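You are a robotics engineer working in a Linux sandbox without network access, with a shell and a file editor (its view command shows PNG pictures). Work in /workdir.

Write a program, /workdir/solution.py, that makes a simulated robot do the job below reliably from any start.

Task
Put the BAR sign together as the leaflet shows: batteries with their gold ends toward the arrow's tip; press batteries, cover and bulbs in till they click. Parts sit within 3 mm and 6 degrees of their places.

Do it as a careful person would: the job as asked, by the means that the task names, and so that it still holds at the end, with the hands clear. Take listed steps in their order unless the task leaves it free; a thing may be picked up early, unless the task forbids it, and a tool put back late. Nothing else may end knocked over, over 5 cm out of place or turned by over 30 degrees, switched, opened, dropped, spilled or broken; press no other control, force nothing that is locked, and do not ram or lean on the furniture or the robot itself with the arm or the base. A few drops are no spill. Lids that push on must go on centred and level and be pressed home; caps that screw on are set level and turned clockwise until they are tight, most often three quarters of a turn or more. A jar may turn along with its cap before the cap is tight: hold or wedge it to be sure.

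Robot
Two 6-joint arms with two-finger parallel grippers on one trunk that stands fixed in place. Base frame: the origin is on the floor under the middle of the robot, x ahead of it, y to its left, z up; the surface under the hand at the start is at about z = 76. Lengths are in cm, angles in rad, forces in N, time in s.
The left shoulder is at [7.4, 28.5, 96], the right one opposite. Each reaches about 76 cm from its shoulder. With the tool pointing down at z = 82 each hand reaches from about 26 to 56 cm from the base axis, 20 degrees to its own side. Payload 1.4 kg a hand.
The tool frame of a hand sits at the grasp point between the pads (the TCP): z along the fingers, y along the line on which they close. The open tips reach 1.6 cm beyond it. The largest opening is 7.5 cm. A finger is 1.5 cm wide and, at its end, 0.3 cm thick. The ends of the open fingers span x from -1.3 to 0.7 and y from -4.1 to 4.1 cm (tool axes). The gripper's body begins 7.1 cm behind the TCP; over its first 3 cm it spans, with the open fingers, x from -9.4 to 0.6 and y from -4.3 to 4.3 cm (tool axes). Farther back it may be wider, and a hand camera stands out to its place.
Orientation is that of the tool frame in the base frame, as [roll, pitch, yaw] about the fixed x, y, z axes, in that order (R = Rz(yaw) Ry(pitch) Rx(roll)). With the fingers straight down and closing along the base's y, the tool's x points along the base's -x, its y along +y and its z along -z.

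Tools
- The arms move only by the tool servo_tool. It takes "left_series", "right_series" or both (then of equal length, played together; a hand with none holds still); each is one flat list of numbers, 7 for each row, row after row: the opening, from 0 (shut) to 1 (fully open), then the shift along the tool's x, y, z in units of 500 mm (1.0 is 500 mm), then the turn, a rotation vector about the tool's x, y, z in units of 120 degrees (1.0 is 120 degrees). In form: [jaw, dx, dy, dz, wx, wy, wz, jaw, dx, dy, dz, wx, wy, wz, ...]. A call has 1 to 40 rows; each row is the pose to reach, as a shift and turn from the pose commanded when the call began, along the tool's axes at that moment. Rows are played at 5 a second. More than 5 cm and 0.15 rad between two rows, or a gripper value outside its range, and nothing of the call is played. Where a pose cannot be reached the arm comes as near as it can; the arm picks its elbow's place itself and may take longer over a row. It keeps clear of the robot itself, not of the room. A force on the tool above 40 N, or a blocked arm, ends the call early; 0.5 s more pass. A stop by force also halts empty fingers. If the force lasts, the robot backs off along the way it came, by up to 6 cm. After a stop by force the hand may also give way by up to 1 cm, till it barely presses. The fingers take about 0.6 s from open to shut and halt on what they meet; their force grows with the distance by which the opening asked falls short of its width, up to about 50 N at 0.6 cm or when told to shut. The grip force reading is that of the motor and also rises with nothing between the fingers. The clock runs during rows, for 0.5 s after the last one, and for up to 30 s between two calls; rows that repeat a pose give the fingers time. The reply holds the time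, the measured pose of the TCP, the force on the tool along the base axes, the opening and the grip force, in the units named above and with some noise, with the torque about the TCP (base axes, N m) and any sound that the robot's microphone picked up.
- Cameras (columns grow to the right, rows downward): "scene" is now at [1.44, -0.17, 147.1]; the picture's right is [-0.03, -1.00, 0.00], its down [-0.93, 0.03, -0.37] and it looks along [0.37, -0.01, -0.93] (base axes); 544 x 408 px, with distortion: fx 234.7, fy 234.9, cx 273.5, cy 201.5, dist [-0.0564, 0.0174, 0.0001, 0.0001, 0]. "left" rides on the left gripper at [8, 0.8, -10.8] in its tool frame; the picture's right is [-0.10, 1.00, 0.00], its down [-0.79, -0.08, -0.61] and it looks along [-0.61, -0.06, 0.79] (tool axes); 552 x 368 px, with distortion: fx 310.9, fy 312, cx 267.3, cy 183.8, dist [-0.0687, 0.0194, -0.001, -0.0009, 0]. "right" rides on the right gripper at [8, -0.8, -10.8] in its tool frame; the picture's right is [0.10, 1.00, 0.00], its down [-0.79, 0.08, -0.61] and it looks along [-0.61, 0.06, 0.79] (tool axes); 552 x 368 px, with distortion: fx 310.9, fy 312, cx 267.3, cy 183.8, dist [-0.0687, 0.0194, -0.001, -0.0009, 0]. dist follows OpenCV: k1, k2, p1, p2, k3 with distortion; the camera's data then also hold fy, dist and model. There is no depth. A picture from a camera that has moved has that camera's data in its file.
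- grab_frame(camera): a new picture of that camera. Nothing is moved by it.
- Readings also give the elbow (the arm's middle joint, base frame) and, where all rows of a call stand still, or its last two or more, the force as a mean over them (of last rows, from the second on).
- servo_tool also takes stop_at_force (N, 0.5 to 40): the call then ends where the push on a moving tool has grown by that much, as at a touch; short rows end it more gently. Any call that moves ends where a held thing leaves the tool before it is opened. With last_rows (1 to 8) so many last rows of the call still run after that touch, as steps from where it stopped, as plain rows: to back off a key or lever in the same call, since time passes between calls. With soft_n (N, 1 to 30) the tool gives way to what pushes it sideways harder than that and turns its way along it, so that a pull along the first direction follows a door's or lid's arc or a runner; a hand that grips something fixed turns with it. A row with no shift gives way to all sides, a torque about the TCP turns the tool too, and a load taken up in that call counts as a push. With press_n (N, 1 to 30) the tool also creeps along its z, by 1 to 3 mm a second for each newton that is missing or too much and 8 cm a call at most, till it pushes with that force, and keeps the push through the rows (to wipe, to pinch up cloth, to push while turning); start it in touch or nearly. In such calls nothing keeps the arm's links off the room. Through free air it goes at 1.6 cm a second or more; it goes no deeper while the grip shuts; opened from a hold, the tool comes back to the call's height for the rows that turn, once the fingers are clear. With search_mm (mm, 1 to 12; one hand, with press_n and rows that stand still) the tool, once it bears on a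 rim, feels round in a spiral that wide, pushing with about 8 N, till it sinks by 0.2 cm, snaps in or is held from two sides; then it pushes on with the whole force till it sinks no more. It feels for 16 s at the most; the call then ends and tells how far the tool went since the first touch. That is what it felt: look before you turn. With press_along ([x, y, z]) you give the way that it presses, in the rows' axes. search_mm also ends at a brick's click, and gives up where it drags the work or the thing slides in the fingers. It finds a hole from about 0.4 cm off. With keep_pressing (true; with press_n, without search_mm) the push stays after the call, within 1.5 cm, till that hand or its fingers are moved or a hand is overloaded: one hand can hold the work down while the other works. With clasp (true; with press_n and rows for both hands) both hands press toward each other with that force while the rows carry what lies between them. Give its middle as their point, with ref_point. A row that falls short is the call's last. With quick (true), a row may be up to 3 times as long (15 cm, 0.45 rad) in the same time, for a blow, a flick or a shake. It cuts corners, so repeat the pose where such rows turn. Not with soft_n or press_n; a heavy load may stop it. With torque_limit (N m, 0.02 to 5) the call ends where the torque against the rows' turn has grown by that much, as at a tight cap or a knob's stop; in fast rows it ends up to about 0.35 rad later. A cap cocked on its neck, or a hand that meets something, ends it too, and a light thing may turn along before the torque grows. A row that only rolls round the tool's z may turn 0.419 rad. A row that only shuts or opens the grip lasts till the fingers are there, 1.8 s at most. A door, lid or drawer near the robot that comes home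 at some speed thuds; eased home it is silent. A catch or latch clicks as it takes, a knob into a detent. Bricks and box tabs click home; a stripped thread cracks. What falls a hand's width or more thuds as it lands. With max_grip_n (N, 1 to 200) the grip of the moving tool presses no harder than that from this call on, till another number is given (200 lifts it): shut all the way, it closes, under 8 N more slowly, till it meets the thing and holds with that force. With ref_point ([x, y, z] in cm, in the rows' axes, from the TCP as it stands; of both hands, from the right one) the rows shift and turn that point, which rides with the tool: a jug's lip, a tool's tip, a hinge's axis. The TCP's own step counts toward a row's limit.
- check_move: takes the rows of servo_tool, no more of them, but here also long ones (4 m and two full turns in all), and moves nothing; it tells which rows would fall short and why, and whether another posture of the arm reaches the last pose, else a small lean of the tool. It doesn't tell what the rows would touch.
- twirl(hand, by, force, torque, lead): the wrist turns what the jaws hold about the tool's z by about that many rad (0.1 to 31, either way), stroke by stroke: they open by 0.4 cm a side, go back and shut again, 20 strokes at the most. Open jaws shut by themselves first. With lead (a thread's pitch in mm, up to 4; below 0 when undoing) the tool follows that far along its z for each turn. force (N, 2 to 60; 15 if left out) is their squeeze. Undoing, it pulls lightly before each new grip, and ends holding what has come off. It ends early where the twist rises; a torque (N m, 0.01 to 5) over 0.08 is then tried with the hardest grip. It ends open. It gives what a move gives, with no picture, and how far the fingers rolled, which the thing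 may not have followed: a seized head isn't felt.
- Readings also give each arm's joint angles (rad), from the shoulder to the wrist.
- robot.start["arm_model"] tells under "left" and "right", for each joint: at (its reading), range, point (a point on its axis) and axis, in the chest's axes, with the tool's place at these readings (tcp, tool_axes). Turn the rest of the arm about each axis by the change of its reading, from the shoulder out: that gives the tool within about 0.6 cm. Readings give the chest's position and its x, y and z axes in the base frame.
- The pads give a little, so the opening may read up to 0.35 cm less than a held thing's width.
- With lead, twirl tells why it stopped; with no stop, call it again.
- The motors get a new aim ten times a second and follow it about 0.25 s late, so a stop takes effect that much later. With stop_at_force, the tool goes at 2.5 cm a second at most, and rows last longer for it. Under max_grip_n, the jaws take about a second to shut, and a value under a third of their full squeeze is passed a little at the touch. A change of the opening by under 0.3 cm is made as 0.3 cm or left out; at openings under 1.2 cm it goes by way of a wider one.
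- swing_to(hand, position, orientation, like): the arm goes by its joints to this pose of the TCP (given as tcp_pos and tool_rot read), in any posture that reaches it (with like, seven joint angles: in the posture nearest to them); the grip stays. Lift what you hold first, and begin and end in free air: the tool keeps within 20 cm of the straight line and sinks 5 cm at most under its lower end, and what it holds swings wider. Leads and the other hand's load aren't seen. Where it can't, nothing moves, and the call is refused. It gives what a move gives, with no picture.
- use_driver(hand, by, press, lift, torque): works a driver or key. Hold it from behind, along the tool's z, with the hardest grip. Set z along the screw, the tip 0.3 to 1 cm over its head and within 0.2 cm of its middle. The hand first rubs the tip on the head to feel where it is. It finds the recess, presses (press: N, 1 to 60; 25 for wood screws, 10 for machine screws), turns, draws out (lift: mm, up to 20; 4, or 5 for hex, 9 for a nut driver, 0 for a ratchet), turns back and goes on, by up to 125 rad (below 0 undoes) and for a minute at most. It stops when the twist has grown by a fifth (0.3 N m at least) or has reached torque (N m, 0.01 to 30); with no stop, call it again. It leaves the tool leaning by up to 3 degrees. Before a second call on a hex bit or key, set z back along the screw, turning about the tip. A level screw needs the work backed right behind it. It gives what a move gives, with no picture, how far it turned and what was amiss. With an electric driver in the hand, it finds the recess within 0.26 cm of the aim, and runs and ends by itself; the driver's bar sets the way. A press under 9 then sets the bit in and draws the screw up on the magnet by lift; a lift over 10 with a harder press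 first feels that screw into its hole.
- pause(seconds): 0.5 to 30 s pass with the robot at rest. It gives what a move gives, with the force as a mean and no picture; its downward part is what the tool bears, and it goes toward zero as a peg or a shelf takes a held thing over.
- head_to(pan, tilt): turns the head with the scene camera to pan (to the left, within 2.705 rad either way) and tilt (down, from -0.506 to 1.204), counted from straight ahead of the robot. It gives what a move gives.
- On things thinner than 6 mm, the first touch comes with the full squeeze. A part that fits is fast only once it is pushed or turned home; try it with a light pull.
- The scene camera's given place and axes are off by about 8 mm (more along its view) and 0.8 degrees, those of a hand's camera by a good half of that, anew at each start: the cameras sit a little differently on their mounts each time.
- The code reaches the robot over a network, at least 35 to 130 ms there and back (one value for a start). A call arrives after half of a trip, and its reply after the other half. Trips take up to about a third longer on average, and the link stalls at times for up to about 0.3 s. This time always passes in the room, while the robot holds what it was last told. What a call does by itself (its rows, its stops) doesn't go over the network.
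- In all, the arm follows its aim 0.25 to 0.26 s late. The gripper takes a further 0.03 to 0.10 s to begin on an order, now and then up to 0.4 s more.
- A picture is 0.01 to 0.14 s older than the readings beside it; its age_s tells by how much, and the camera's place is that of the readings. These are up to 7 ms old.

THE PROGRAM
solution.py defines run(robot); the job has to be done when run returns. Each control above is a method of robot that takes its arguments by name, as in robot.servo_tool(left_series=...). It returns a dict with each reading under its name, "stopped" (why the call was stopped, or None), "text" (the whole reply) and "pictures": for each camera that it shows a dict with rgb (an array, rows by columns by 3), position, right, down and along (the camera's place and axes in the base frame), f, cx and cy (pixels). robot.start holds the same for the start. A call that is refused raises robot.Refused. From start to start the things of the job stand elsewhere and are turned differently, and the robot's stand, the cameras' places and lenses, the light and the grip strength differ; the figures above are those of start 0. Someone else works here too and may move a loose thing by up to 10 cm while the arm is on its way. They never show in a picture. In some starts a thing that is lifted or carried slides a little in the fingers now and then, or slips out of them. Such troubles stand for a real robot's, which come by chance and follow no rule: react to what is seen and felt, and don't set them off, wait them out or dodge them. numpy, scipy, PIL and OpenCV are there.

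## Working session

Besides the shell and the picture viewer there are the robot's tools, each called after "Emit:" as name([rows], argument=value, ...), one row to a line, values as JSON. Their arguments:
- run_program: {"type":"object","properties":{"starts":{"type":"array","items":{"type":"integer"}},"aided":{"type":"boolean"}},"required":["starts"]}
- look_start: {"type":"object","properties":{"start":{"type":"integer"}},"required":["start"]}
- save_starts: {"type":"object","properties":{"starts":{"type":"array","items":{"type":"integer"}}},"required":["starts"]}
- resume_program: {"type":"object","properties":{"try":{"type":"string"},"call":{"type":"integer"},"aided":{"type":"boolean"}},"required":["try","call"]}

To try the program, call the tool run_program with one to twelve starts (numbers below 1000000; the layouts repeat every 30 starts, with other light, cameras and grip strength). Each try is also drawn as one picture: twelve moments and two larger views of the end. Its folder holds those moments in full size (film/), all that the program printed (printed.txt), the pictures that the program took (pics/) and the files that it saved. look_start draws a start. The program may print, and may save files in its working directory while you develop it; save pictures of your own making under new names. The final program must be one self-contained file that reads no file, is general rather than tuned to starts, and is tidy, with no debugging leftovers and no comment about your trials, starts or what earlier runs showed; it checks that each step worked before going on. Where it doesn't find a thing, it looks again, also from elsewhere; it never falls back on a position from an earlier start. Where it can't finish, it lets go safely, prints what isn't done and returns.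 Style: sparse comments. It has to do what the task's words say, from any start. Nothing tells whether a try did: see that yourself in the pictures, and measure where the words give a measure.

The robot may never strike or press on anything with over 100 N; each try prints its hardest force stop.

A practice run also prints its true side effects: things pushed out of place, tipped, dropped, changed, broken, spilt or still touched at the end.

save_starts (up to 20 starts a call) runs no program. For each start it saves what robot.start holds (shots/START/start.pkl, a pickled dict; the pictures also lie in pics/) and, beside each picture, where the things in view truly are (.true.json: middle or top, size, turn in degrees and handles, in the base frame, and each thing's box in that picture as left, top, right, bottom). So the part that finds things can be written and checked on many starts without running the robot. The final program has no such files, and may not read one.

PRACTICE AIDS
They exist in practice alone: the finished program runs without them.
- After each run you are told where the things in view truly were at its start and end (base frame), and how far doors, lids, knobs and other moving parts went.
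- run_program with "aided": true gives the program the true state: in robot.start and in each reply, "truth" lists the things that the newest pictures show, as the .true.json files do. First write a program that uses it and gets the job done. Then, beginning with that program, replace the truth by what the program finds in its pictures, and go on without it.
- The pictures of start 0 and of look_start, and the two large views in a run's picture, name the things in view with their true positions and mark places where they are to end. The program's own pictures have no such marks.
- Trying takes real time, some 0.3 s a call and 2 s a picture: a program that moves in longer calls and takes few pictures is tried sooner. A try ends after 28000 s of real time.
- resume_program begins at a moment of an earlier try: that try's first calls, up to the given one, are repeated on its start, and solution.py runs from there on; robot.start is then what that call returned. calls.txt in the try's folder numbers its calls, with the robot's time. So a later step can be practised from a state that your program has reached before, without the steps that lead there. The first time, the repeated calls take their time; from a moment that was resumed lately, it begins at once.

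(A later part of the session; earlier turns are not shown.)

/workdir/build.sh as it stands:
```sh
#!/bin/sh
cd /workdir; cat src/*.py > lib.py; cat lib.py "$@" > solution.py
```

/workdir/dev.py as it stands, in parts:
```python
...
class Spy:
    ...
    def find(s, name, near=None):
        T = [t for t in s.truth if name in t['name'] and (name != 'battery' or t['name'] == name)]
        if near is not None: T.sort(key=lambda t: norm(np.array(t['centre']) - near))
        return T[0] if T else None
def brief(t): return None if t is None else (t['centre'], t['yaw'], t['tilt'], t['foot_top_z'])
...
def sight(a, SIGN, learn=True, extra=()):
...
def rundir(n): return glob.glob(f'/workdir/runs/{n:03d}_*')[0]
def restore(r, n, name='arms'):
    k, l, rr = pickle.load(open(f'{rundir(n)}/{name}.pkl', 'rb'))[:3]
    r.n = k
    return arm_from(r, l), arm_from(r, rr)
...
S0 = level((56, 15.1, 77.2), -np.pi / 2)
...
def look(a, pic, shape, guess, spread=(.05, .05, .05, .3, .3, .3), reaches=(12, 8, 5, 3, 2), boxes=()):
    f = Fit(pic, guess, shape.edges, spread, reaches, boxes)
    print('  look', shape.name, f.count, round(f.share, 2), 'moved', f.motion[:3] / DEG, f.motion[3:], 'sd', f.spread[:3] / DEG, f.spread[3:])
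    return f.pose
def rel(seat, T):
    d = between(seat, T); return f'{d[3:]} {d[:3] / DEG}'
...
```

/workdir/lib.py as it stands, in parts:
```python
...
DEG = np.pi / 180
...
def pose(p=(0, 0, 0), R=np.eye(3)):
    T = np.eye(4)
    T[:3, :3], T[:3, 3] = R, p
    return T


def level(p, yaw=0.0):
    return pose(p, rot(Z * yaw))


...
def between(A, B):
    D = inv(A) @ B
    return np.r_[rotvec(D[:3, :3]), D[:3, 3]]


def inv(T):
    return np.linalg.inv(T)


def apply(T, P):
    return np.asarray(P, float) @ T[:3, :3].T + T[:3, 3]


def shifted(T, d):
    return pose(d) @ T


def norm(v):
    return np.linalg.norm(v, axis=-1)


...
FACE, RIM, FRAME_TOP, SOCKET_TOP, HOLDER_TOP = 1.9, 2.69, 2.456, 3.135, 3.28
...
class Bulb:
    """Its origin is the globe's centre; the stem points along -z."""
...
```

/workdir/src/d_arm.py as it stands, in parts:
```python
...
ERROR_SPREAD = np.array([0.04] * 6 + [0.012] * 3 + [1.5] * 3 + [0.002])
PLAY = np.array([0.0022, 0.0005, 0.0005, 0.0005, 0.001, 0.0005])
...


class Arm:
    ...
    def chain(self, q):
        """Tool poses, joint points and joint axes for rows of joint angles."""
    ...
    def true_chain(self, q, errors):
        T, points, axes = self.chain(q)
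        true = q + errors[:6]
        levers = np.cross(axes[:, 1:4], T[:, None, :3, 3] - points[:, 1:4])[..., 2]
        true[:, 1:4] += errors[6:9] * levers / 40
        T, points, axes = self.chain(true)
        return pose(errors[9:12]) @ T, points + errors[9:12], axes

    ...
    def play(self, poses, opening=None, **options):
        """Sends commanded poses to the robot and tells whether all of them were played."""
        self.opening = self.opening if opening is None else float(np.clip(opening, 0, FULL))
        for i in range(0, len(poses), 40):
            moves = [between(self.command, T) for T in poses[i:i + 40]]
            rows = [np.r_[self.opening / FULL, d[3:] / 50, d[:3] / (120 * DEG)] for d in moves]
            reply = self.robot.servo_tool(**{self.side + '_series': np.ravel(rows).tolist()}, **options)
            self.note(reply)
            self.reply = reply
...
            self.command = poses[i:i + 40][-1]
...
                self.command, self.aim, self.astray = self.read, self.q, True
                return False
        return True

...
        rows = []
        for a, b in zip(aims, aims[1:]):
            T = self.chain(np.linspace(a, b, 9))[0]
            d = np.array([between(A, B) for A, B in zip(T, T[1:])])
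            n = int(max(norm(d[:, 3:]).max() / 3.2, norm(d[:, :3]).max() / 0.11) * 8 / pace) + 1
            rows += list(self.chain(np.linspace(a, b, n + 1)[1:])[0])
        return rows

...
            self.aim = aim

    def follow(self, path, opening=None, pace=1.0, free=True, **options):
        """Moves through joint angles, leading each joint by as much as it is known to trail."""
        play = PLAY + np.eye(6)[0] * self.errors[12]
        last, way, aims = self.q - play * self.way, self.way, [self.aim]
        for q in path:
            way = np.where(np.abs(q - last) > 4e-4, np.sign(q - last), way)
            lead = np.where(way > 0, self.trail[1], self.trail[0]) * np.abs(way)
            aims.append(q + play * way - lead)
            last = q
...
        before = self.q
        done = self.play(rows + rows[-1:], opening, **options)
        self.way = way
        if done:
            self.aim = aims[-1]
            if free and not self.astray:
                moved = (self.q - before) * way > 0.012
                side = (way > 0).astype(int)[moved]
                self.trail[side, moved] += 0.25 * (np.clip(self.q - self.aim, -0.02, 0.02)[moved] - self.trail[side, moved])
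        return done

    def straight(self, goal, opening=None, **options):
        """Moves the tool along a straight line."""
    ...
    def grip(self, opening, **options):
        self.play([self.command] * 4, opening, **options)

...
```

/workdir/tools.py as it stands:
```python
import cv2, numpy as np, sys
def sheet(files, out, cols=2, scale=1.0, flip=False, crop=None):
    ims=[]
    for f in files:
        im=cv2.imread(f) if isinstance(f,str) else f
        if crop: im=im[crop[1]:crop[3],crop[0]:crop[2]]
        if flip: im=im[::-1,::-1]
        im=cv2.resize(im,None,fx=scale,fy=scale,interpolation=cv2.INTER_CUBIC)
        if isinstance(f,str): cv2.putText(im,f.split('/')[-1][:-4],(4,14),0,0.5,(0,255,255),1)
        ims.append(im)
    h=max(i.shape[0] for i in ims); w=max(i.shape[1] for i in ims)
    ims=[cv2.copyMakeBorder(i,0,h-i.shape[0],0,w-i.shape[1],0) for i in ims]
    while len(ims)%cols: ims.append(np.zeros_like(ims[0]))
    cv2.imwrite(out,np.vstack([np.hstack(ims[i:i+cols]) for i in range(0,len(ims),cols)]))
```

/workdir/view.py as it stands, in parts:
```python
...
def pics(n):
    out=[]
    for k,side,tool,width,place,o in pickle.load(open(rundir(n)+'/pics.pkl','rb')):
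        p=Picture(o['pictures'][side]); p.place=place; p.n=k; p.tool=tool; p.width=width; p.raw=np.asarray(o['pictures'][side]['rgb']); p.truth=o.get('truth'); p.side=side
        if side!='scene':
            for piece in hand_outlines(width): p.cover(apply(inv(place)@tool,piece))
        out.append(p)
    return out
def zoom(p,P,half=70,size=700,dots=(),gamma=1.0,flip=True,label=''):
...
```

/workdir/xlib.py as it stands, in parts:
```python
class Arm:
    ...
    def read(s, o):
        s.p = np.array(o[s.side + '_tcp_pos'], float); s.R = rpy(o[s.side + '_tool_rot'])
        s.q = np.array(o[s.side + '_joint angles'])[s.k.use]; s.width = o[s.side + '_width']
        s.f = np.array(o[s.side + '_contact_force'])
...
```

Emit:
resume_program(try="runs/009_start0", call=74, aided=true)

```text
start 0: the program ran to its end; ended at 169 s after 16 calls; force stops 0; side effects: marquee arrow is still touched; picture: runs/013_start0/film.png
truly, at the start (base frame, cm): cream letter tile middle [55.3, -35.4, 78.2], turned -96.0 degrees; yellow letter tile middle [55.9, -28.0, 78.2], turned 111.0 degrees; teal letter tile middle [62.1, -19.5, 78.2], turned -81.0 degrees; yellow globe bulb middle [43.9, -21.5, 79.9], turned -90.0 degrees; yellow globe bulb middle [49.7, -21.5, 79.9], turned -90.0 degrees; white globe bulb middle [43.9, -33.5, 79.9], turned -90.0 degrees; white globe bulb middle [49.7, -33.5, 79.9], turned -90.0 degrees; yellow globe bulb middle [49.7, -27.5, 79.9], turned -90.0 degrees; yellow globe bulb middle [49.7, -39.5, 79.9], turned -90.0 degrees; white globe bulb middle [43.9, -39.5, 79.9], turned -90.0 degrees; yellow globe bulb middle [43.9, -27.5, 79.9], turned -90.0 degrees; battery middle [34.9, 18.8, 76.7], turned 135.0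 degrees; battery middle [38.9, 25.5, 77.4], turned -179.0 degrees; battery cover middle [66.0, -41.2, 78.2], turned 9.0 degrees; blunt pencil middle [42.5, -65.1, 76.4], turned -91.0 degrees; blunt pencil middle [44.7, -65.1, 76.4], turned -90.0 degrees
truly, at the end (base frame, cm): teal letter tile middle [62.1, -19.5, 78.2], turned -81.0 degrees; yellow globe bulb middle [54.9, -0.3, 81.3], turned -66.0 degrees; yellow globe bulb middle [43.9, -27.5, 79.9], turned -90.0 degrees; battery middle [34.9, 18.8, 76.7], turned 135.0 degrees; battery middle [38.9, 25.5, 77.4], turned -179.0 degrees; green project board middle [55.5, -5.5, 77.5], turned -90.0 degrees; arrow sign middle [55.5, 14.4, 78.8], turned -93.0 degrees; teal t-shirt middle [29.1, 68.9, 79.1], its own corners (two of the hem, then the upper outer ends) [[25.9, 67.8, 76.9], [28.5, 67.1, 76.1], [34.9, 60.3, 76.1], [26.4, 78.9, 76.2]], the middle of its top edge [33.5, 70.6, 76.2], 21% lying open; leaflet middle [82.6, 5.8, 89.3], turned -88.0 degrees; folded booklet middle [51.0, 58.0, 76.1], turned 5.0 degrees; coin tube rack middle [74.5, -25.0, 80.4], slid to -0.0 (shut 0.0, open 4.0); coin sorter middle [79.0, -25.0, 85.0], turned -90.0 degrees; folded booklet middle [50.0, 75.0, 76.1], turned -6.0 degrees; coin sorter crank middle [80.0, -35.7, 83.3], turned to -0.0 degrees (shut 0.0, open 360.0)
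truly, parts that move: coin tube rack slides from 0 (shut) to 40 (open) mm: -0 at the start, -0 to -0 on the way, -0 at the end; coin sorter crank turns from 0 (shut) to 360 (open) degrees: -0 at the start, -0 to -0 on the way, -0 at the end
  look yellow bulb 68 0.94 moved [ 0. -0.  0.] [0.01 0.07 0.2 ] sd [0.06 0.06 0.06] [0.04 0.01 0.02]
77 servo r 3  [ 46.92 -10.07  79.77] F [ 0.3 -0.9  2.4] w 5.1 0.1 {'t': 139.5}
  look yellow bulb 57 0.79 moved [-0. -0. -0.] [ 0.19  0.03 -0.07] sd [0.06 0.06 0.06] [0.05 0.01 0.01]
79 servo r 4 {'max_grip_n': 25} [ 46.81 -10.05  79.68] F [ 0.2 -0.8 -0.4] w 2.38 23.8 {'t': 142.3}
  look yellow bulb 39 0.75 moved [ 0.21  0.13 -0.  ] [-0.06 -0.06  0.06] sd [0.41 0.95 0.06] [0.06 0.01 0.01]
81 servo r 3  [ 46.81 -10.03  82.7 ] F [-1.7 -2.8 -3.2] w 2.38 24.1 {'t': 143.7}
82 servo r 7  [55.31 -0.37 84.26] F [-4.6 -2.8  0. ] w 2.38 23.5 {'t': 145.8}
  sight [55.16 -0.37 84.56] 360 0.82 miss [ 0.05 -0.05  0.06] [-0.15  0.07  0.31] sd [0.01 0.01 0.02]
  look yellow bulb 39 0.75 moved [ 0.23  0.32 -0.  ] [-0.01  0.    0.  ] sd [0.43 1.17 0.06] [0.06 0.01 0.02]
  rel [-0.12 -0.03  2.45] [0.04 0.47 0.27] ([55.8, -0.1, 83.7], -64.0, 1, [81.6, 85.7]) ([56.0, 14.9, 78.8], -90.0, 0, [77.2, 80.5])
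84 servo r 2  [55.48 -0.27 83.16] F [ 1.5 -0.6  1.1] w 2.38 23.8 {'t': 147.1}
  sight [55.36 -0.3  83.54] 324 0.73 miss [-0.   -0.02 -0.02] [ 0.02 -0.09 -0.11] sd [0.01 0.01 0.02]
  look yellow bulb 36 0.69 moved [ 0.4   0.43 -0.  ] [-0.01 -0.01  0.  ] sd [0.41 1.21 0.06] [0.07 0.01 0.02]
  rel [ 0.04 -0.03  1.35] [ 0.5   0.71 -0.08] ([55.9, 0.0, 82.6], -64.0, 1, [80.5, 84.6]) ([56.0, 14.9, 78.8], -90.0, 0, [77.2, 80.5])
KEEP hover 85
86 servo r 10 {'press_n': 25, 'search_mm': 4} [55.67 -0.19 81.35] F [-4.2 -1.9 10.9] w 2.38 24.1 {'t': 165.9, 'the right tool went since the first touch': [0.08, 0.07, -0.18], 'mean': [-4.32, -2.65, 9.18]}
  sight [55.44 -0.3  81.79] 59 0.57 miss [-0.41 -0.56  0.37] [ 0.28 -0.41 -0.85] sd [0.1  0.12 0.17]
  look yellow bulb 27 0.51 moved [ 0.06  0.43 -0.  ] [ 0.46 -0.01  0.02] sd [0.45 1.32 0.06] [0.07 0.02 0.01]
  rel [ 0.57 -0.06 -0.12] [-0.51 -9.99  0.14] ([56.1, 0.1, 81.3], -64.0, 1, [79.2, 83.4]) ([56.0, 14.9, 78.8], -90.0, 0, [77.2, 80.5])
88 servo r 4  [54.85 -0.35 80.  ] F [ 0.  -0.1  6.7] w 3.36 0.1 {'t': 167.7}
89 servo r 3  [52.7  -1.03 80.44] F [5.5 3.3 1.7] w 3.36 0.1 {'t': 168.9}
  sight [52.48 -1.14 80.87] 103 0.72 miss [ 0.04 -0.29  0.26] [ 0.13 -0.56 -0.99] sd [0.17 0.17 0.27]
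  look yellow bulb 15 0.21 moved [-0.2   0.04 -0.  ] [ 0.13 -0.02 -0.12] sd [0.45 1.58 0.06] [0.12 0.02 0.03]
  rel [-2.35  0.45 -0.93] [ 0.76 -7.62 -0.12] ([54.9, -0.3, 81.3], -66.0, 0, [79.3, 83.4]) ([55.5, 14.4, 78.8], -93.0, 0, [77.2, 80.5])
KEEP arms 90
```

```bash
cd /workdir; cat runs/013_start0/printed.txt | cut -c1-350;  python3 -c "
from view import *
P=pics(13)
sheet([zoom(p,apply(p.tool,(0,0,1.5)),80,400) for p in P[1:]],'v/a.png',cols=3)
"
```

```text
75 servo r 15  [ 46.99 -10.06  82.79] F [ 1.8  1.4 -1.1] w 5.1 0.0 {'t': 138.1}
  look yellow bulb 68 0.94 moved [ 0. -0.  0.] [0.01 0.07 0.2 ] sd [0.06 0.06 0.06] [0.04 0.01 0.02]
77 servo r 3  [ 46.92 -10.07  79.77] F [ 0.3 -0.9  2.4] w 5.1 0.1 {'t': 139.5}
  look yellow bulb 57 0.79 moved [-0. -0. -0.] [ 0.19  0.03 -0.07] sd [0.06 0.06 0.06] [0.05 0.01 0.01]
79 servo r 4 {'max_grip_n': 25} [ 46.81 -10.05  79.68] F [ 0.2 -0.8 -0.4] w 2.38 23.8 {'t': 142.3}
  look yellow bulb 39 0.75 moved [ 0.21  0.13 -0.  ] [-0.06 -0.06  0.06] sd [0.41 0.95 0.06] [0.06 0.01 0.01]
81 servo r 3  [ 46.81 -10.03  82.7 ] F [-1.7 -2.8 -3.2] w 2.38 24.1 {'t': 143.7}
82 servo r 7  [55.31 -0.37 84.26] F [-4.6 -2.8  0. ] w 2.38 23.5 {'t': 145.8}
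  sight [55.16 -0.37 84.56] 360 0.82 miss [ 0.05 -0.05  0.06] [-0.15  0.07  0.31] sd [0.01 0.01 0.02]
  look yellow bulb 39 0.75 moved [ 0.23  0.32 -0.  ] [-0.01  0.    0.  ] sd [0.43 1.17 0.06] [0.06 0.01 0.02]
  rel [-0.12 -0.03  2.45] [0.04 0.47 0.27] ([55.8, -0.1, 83.7], -64.0, 1, [81.6, 85.7]) ([56.0, 14.9, 78.8], -90.0, 0, [77.2, 80.5])
84 servo r 2  [55.48 -0.27 83.16] F [ 1.5 -0.6  1.1] w 2.38 23.8 {'t': 147.1}
  sight [55.36 -0.3  83.54] 324 0.73 miss [-0.   -0.02 -0.02] [ 0.02 -0.09 -0.11] sd [0.01 0.01 0.02]
  look yellow bulb 36 0.69 moved [ 0.4   0.43 -0.  ] [-0.01 -0.01  0.  ] sd [0.41 1.21 0.06] [0.07 0.01 0.02]
  rel [ 0.04 -0.03  1.35] [ 0.5   0.71 -0.08] ([55.9, 0.0, 82.6], -64.0, 1, [80.5, 84.6]) ([56.0, 14.9, 78.8], -90.0, 0, [77.2, 80.5])
KEEP hover 85
86 servo r 10 {'press_n': 25, 'search_mm': 4} [55.67 -0.19 81.35] F [-4.2 -1.9 10.9] w 2.38 24.1 {'t': 165.9, 'the right tool went since the first touch': [0.08, 0.07, -0.18], 'mean': [-4.32, -2.65, 9.18]}
  sight [55.44 -0.3  81.79] 59 0.57 miss [-0.41 -0.56  0.37] [ 0.28 -0.41 -0.85] sd [0.1  0.12 0.17]
  look yellow bulb 27 0.51 moved [ 0.06  0.43 -0.  ] [ 0.46 -0.01  0.02] sd [0.45 1.32 0.06] [0.07 0.02 0.01]
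  rel [ 0.57 -0.06 -0.12] [-0.51 -9.99  0.14] ([56.1, 0.1, 81.3], -64.0, 1, [79.2, 83.4]) ([56.0, 14.9, 78.8], -90.0, 0, [77.2, 80.5])
88 servo r 4  [54.85 -0.35 80.  ] F [ 0.  -0.1  6.7] w 3.36 0.1 {'t': 167.7}
89 servo r 3  [52.7  -1.03 80.44] F [5.5 3.3 1.7] w 3.36 0.1 {'t': 168.9}
  sight [52.48 -1.14 80.87] 103 0.72 miss [ 0.04 -0.29  0.26] [ 0.13 -0.56 -0.99] sd [0.17 0.17 0.27]
  look yellow bulb 15 0.21 moved [-0.2   0.04 -0.  ] [ 0.13 -0.02 -0.12] sd [0.45 1.58 0.06] [0.12 0.02 0.03]
  rel [-2.35  0.45 -0.93] [ 0.76 -7.62 -0.12] ([54.9, -0.3, 81.3], -66.0, 0, [79.3, 83.4]) ([55.5, 14.4, 78.8], -93.0, 0, [77.2, 80.5])
KEEP arms 90
```

```bash
cd /workdir
python3 - <<'E'
s=open('src/d_arm.py').read()
s=s.replace("0.001, 0.0005])\n","0.001, 0.0005])\nSTIFFNESS = np.array([6000, 7500, 6500, 1100, 1000, 1000])\n")
s=s.replace("if reply['stopped'] or 'press_n' in options or norm(self.read[:3, 3] - self.command[:3, 3]) > 2.5:","if reply['stopped'] or 'press_n' in options:")
s=s.replace("self.heard += reply['text']","self.heard += reply.get('heard') or ''")
old=s[s.index("        rows = []\n"):s.index("        before = self.q\n")]
s=s.replace(old,"        rows = self.rows(aims, pace)\n")
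s=s.replace("    def follow(self",'''    def rows(self, aims, pace=1.0):
        rows = []
        for a, b in zip(aims, aims[1:]):
            T = self.chain(np.linspace(a, b, 9))[0]
            d = np.array([between(A, B) for A, B in zip(T, T[1:])])
            n = int(max(norm(d[:, 3:]).max() / 3.2, norm(d[:, :3]).max() / 0.11) * 8 / pace) + 1
            rows += list(self.chain(np.linspace(a, b, n + 1)[1:])[0])
        return rows

    def push(self, force, point, pace=0.4):
        """The joints are springs: aims them beyond where they stand so that a point of the hand pushes with this force."""
        _, points, axes = self.true_chain(self.q[None], self.errors)
        aim = self.q + np.cross(axes[0], point - points[0]) @ force / STIFFNESS
        rows = self.rows([self.aim, aim], pace)
        if self.play(rows + rows[-1:] * 2):
            self.aim = aim

    def follow(self''')
open('src/d_arm.py','w').write(s)
E
cat > x.py <<'E'
def main(r):
    L, R = restore(r, 13, 'hover'); held = pickle.load(open(rundir(13) + '/hover.pkl', 'rb'))[3]
    shape = Bulb('yellow')
    seat = S0 @ level((15, 0, SOCKET_TOP + 1.77), 121 * DEG)
    def tell(): print('    rel', rel(seat, R.tool @ held), R.reply.get('right_mean force'), R.reply['right_ft_torque'], 'cmd', R.command[:3, 3])
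    def see(learn=False):
        nonlocal held
        pic = sight(R, S0, learn); held = inv(R.tool) @ look(R, pic, shape, R.tool @ held, (.01, .03, .001, .3, .05, .3)); print('  rel', rel(seat, R.tool @ held), brief(r.find('bulb', seat[:3, 3])), brief(r.find('sign')))
    R.grip(0, max_grip_n=200); see()
    R.straight(shifted(seat @ inv(held), Z * .6)); tell()
    R.straight(shifted(seat @ inv(held), Z * 0)); tell(); see()
    for f in (3, 6, 10, 14, 18, 22, 26, 30):
        R.push(-Z * f, seat[:3, 3]); tell()
        if R.astray: break
    see()
    for f in (8, 0): R.push(-Z * f, seat[:3, 3]); tell()
    see()
    R.grip(3.4); R.straight(R.tool @ pose((0, 0, -3))); see()
E
./build.sh dev.py x.py
```

```text
(no output)
```

Emit:
resume_program(try="runs/013_start0", call=85, aided=true)

```text
start 0: the program ran to its end; ended at 172 s after 19 calls; force stops 0; side effects: none; picture: runs/014_start0/film.png
truly, at the start (base frame, cm): cream letter tile middle [55.3, -35.4, 78.2], turned -96.0 degrees; yellow letter tile middle [55.9, -28.0, 78.2], turned 111.0 degrees; teal letter tile middle [62.1, -19.5, 78.2], turned -81.0 degrees; yellow globe bulb middle [43.9, -21.5, 79.9], turned -90.0 degrees; yellow globe bulb middle [49.7, -21.5, 79.9], turned -90.0 degrees; white globe bulb middle [43.9, -33.5, 79.9], turned -90.0 degrees; white globe bulb middle [49.7, -33.5, 79.9], turned -90.0 degrees; yellow globe bulb middle [49.7, -27.5, 79.9], turned -90.0 degrees; yellow globe bulb middle [49.7, -39.5, 79.9], turned -90.0 degrees; white globe bulb middle [43.9, -39.5, 79.9], turned -90.0 degrees; yellow globe bulb middle [43.9, -27.5, 79.9], turned -90.0 degrees; battery middle [34.9, 18.8, 76.7], turned 135.0 degrees; battery middle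 [38.9, 25.5, 77.4], turned -179.0 degrees; battery cover middle [66.0, -41.2, 78.2], turned 9.0 degrees; blunt pencil middle [42.5, -65.1, 76.4], turned -91.0 degrees; blunt pencil middle [44.7, -65.1, 76.4], turned -90.0 degrees
truly, at the end (base frame, cm): yellow letter tile middle [55.9, -28.0, 78.2], turned 111.0 degrees; yellow globe bulb middle [55.7, 0.0, 81.2], turned -64.0 degrees; yellow globe bulb middle [49.7, -21.5, 79.9], turned -90.0 degrees; yellow globe bulb middle [49.7, -27.5, 79.9], turned -90.0 degrees; yellow globe bulb middle [43.9, -27.5, 79.9], turned -90.0 degrees; battery middle [34.9, 18.8, 76.7], turned 135.0 degrees; battery middle [38.9, 25.5, 77.4], turned -179.0 degrees; green project board middle [55.5, -5.5, 77.5], turned -90.0 degrees; arrow sign middle [55.9, 14.8, 78.8], turned -90.0 degrees; teal t-shirt middle [29.1, 68.9, 79.1], its own corners (two of the hem, then the upper outer ends) [[25.9, 67.8, 76.9], [28.5, 67.1, 76.1], [34.9, 60.3, 76.1], [26.4, 78.9, 76.2]], the middle of its top edge [33.5, 70.6, 76.2], 21% lying open; leaflet middle [82.6, 5.8, 89.3], turned -88.0 degrees; coin tube rack middle [74.5, -25.0, 80.4], slid to -0.0 (shut 0.0, open 4.0); folded booklet middle [51.0, 58.0, 76.1], turned 5.0 degrees; coin sorter middle [79.0, -25.0, 85.0], turned -90.0 degrees; folded booklet middle [50.0, 75.0, 76.1], turned -6.0 degrees; coin sorter crank middle [80.0, -35.7, 83.3], turned to -0.0 degrees (shut 0.0, open 360.0)
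truly, parts that move: coin tube rack slides from 0 (shut) to 40 (open) mm: -0 at the start, -0 to -0 on the way, -0 at the end; coin sorter crank turns from 0 (shut) to 360 (open) degrees: -0 at the start, -0 to -0 on the way, -0 at the end
 [55.34 -0.61 81.19] F [-1.2 -0.8 14.9] w 2.38 50.0 {'t': 158.1, 'heard': 'snap'}
    rel [-0.39 -0.27 -0.53] [ 0.05  1.89 -0.11] [-1.12, -0.22, 15.75] [-0.07, -0.09, 0.03] cmd [47.38 -5.3  71.62]
95 servo r 6  [55.09 -0.72 80.83] F [-0.5  0.6 20.2] w 2.35 49.5 {'t': 159.9}
    rel [-0.66 -0.23 -0.89] [-0.2   2.17  0.04] [-0.71, 0.29, 19.59] [0.02, -0.14, 0.02] cmd [44.59 -6.98 69.25]
96 servo r 6  [54.9  -0.83 80.26] F [ 1.9  1.  22.1] w 2.35 49.6 {'t': 161.8}
    rel [-0.88 -0.23 -1.47] [-0.34  2.57  0.43] [1.03, 0.95, 22.9] [-0.06, -0.15, -0.01] cmd [41.44 -8.8  67.23]
97 servo r 6  [55.65 -0.37 81.5 ] F [-7.5 -5.1  7. ] w 2.35 49.4 {'stopped': 'right hand): the arm was blocked [reset]', 't': 164.1, 'stops so far': 1}
    rel [-0.02 -0.22 -0.15] [-0.6  -1.71  0.49] [2.46, 2.28, 28.22] [-0.2, 0.2, -0.04] cmd [55.65 -0.37 81.5 ]
  sight [55.45 -0.49 81.96] 174 0.63 miss [-0.02  0.21  0.11] [-0.05 -0.1   0.44] sd [0.03 0.03 0.05]
  look yellow bulb 27 0.52 moved [ 0.08 -0.1  -0.  ] [ 0.5  -0.02  0.04] sd [0.44 1.59 0.06] [0.08 0.02 0.01]
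  rel [ 0.57 -0.03  0.01] [-0.61 -1.86  0.93] ([56.0, 0.1, 81.2], -64.0, 0, [79.2, 83.3]) ([56.0, 14.9, 78.8], -90.0, 0, [77.2, 80.5])
99 servo r 9  [55.49 -0.47 81.29] F [ 0.1  0.2 10.2] w 2.35 49.1 {'t': 166.7, 'stops so far': 1}
    rel [ 0.39 -0.03 -0.22] [-0.72 -0.95  1.31] [-0.87, -0.21, 11.09] [-0.06, -0.06, 0.03] cmd [51.22 -2.99 75.16]
100 servo r 9  [55.57 -0.44 81.58] F [-5.1 -3.3  2.4] w 2.35 49.3 {'t': 169.2, 'stops so far': 1}
    rel [ 0.48 -0.04  0.06] [-0.73 -0.66  1.37] [-5.65, -2.76, 1.81] [0.15, -0.24, 0.01] cmd [55.49 -0.47 81.29]
  sight [55.36 -0.35 82.14] 226 0.59 miss [ 0.02  0.02 -0.07] [ 0.03 -0.09 -0.05] sd [0.03 0.02 0.05]
  look yellow bulb 29 0.56 moved [ 0.14  0.11 -0.  ] [-0.02 -0.01 -0.01] sd [0.45 1.62 0.06] [0.08 0.01 0.01]
  rel [ 0.48 -0.04 -0.01] [-0.6  -0.64  1.32] ([55.9, 0.1, 81.2], -64.0, 0, [79.2, 83.3]) ([55.9, 14.8, 78.8], -90.0, 0, [77.2, 80.5])
102 servo r 4  [54.89 -0.75 80.33] F [-8.  -3.9  1.1] w 3.36 0.0 {'t': 170.9, 'stops so far': 1}
103 servo r 3  [52.63 -1.97 81.21] F [ 3.   1.8 -0.2] w 3.36 0.0 {'t': 172.1, 'stops so far': 1}
  sight [52.48 -1.85 81.68] 228 0.56 miss [ 0.14 -0.06 -0.08] [ 0.    0.02 -0.06] sd [0.04 0.04 0.06]
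  look yellow bulb 19 0.26 moved [-0.12  0.97  0.  ] [-0.09  0.02  0.28] sd [0.43 1.42 0.06] [0.1  0.02 0.02]
  rel [-2.77  0.05 -0.3 ] [-0.61  4.99  1.55] ([55.7, 0.0, 81.2], -64.0, 0, [79.2, 83.3]) ([55.9, 14.8, 78.8], -90.0, 0, [77.2, 80.5])
```

```bash
cd /workdir; cat runs/014_start0/printed.txt | cut -c1-300
```

```text
86 servo r 4 {'max_grip_n': 200} [55.43 -0.33 82.96] F [1.1 0.1 0.1] w 2.38 50.4 {'t': 148.6}
  sight [55.3  -0.38 83.32] 324 0.75 miss [-0.03  0.02  0.01] [-0.09  0.08 -0.05] sd [0.01 0.01 0.03]
  look yellow bulb 30 0.58 moved [ 0.07  1.38 -0.  ] [-0.1  -0.    0.01] sd [0.39 1.3  0.06] [0.08 0.01 0.02]
  rel [-0.15 -0.02  1.17] [ 0.54  2.09 -0.13] ([55.8, 0.0, 82.4], -64.0, 1, [80.3, 84.4]) ([56.0, 14.9, 78.8], -90.0, 0, [77.2, 80.5])
88 servo r 2  [55.53 -0.26 82.33] F [ 0.1 -0.7  2.3] w 2.38 49.6 {'t': 149.9}
    rel [-0.05 -0.    0.57] [0.08 0.44 0.13] None [0.01, 0.08, 0.06] cmd [55.48 -0.12 82.03]
89 servo r 2  [55.54 -0.2  81.83] F [-6.9 -5.8  2.2] w 2.38 49.8 {'t': 150.9}
    rel [-0.02  0.04  0.08] [ 0.01  0.21 -0.04] None [0.04, -0.07, 0.08] cmd [55.47 -0.08 81.42]
  sight [55.35 -0.25 82.21] 240 0.67 miss [ 0.02 -0.05  0.05] [ 0.13 -0.09 -0.14] sd [0.02 0.02 0.04]
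  look yellow bulb 30 0.58 moved [ 0.17  1.31 -0.  ] [ 0.04  0.   -0.03] sd [0.43 1.45 0.06] [0.08 0.01 0.02]
  rel [ 0.   -0.02  0.11] [ 0.25  1.37 -0.18] ([56.0, 0.1, 81.3], -64.0, 2, [79.2, 83.4]) ([56.0, 14.9, 78.8], -90.0, 0, [77.2, 80.5])
91 servo r 5  [55.54 -0.34 81.81] F [-2.6 -1.   3.2] w 2.38 49.5 {'t': 152.8}
    rel [-0.07 -0.14  0.08] [ 0.25  1.6  -0.18] [-3.29, -2.15, 3.38] [0.05, -0.05, -0.02] cmd [54.02 -1.1  79.41]
92 servo r 5  [55.51 -0.46 81.66] F [-2.   0.   5.6] w 2.38 49.3 {'t': 154.4}
    rel [-0.16 -0.23 -0.06] [ 0.21  1.66 -0.22] [-0.44, -0.22, 6.43] [0.04, -0.04, 0.01] cmd [52.38 -2.2  77.14]
93 servo r 6  [55.44 -0.53 81.49] F [ 1.8  0.2 11.3] w 2.38 49.7 {'t': 156.2}
    rel [-0.26 -0.26 -0.23] [ 0.17  1.66 -0.27] [1.57, 1.22, 11.02] [-0.04, -0.03, 0.01] cmd [50.   -3.72 74.24]
94 servo r 6  [55.34 -0.61 81.19] F [-1.2 -0.8 14.9] w 2.38 50.0 {'t': 158.1, 'heard': 'snap'}
    rel [-0.39 -0.27 -0.53] [ 0.05  1.89 -0.11] [-1.12, -0.22, 15.75] [-0.07, -0.09, 0.03] cmd [47.38 -5.3  71.62]
95 servo r 6  [55.09 -0.72 80.83] F [-0.5  0.6 20.2] w 2.35 49.5 {'t': 159.9}
    rel [-0.66 -0.23 -0.89] [-0.2   2.17  0.04] [-0.71, 0.29, 19.59] [0.02, -0.14, 0.02] cmd [44.59 -6.98 69.25]
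96 servo r 6  [54.9  -0.83 80.26] F [ 1.9  1.  22.1] w 2.35 49.6 {'t': 161.8}
    rel [-0.88 -0.23 -1.47] [-0.34  2.57  0.43] [1.03, 0.95, 22.9] [-0.06, -0.15, -0.01] cmd [41.44 -8.8  67.23]
97 servo r 6  [55.65 -0.37 81.5 ] F [-7.5 -5.1  7. ] w 2.35 49.4 {'stopped': 'right hand): the arm was blocked [reset]', 't': 164.1, 'stops so far': 1}
    rel [-0.02 -0.22 -0.15] [-0.6  -1.71  0.49] [2.46, 2.28, 28.22] [-0.2, 0.2, -0.04] cmd [55.65 -0.37 81.5 ]
  sight [55.45 -0.49 81.96] 174 0.63 miss [-0.02  0.21  0.11] [-0.05 -0.1   0.44] sd [0.03 0.03 0.05]
  look yellow bulb 27 0.52 moved [ 0.08 -0.1  -0.  ] [ 0.5  -0.02  0.04] sd [0.44 1.59 0.06] [0.08 0.02 0.01]
  rel [ 0.57 -0.03  0.01] [-0.61 -1.86  0.93] ([56.0, 0.1, 81.2], -64.0, 0, [79.2, 83.3]) ([56.0, 14.9, 78.8], -90.0, 0, [77.2, 80.5])
99 servo r 9  [55.49 -0.47 81.29] F [ 0.1  0.2 10.2] w 2.35 49.1 {'t': 166.7, 'stops so far': 1}
    rel [ 0.39 -0.03 -0.22] [-0.72 -0.95  1.31] [-0.87, -0.21, 11.09] [-0.06, -0.06, 0.03] cmd [51.22 -2.99 75.16]
100 servo r 9  [55.57 -0.44 81.58] F [-5.1 -3.3  2.4] w 2.35 49.3 {'t': 169.2, 'stops so far': 1}
    rel [ 0.48 -0.04  0.06] [-0.73 -0.66  1.37] [-5.65, -2.76, 1.81] [0.15, -0.24, 0.01] cmd [55.49 -0.47 81.29]
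  sight [55.36 -0.35 82.14] 226 0.59 miss [ 0.02  0.02 -0.07] [ 0.03 -0.09 -0.05] sd [0.03 0.02 0.05]
  look yellow bulb 29 0.56 moved [ 0.14  0.11 -0.  ] [-0.02 -0.01 -0.01] sd [0.45 1.62 0.06] [0.08 0.01 0.01]
  rel [ 0.48 -0.04 -0.01] [-0.6  -0.64  1.32] ([55.9, 0.1, 81.2], -64.0, 0, [79.2, 83.3]) ([55.9, 14.8, 78.8], -90.0, 0, [77.2, 80.5])
102 servo r 4  [54.89 -0.75 80.33] F [-8.  -3.9  1.1] w 3.36 0.0 {'t': 170.9, 'stops so far': 1}
103 servo r 3  [52.63 -1.97 81.21] F [ 3.   1.8 -0.2] w 3.36 0.0 {'t': 172.1, 'stops so far': 1}
  sight [52.48 -1.85 81.68] 228 0.56 miss [ 0.14 -0.06 -0.08] [ 0.    0.02 -0.06] sd [0.04 0.04 0.06]
  look yellow bulb 19 0.26 moved [-0.12  0.97  0.  ] [-0.09  0.02  0.28] sd [0.43 1.42 0.06] [0.1  0.02 0.02]
  rel [-2.77  0.05 -0.3 ] [-0.61  4.99  1.55] ([55.7, 0.0, 81.2], -64.0, 0, [79.2, 83.3]) ([55.9, 14.8, 78.8], -90.0, 0, [77.2, 80.5])
```

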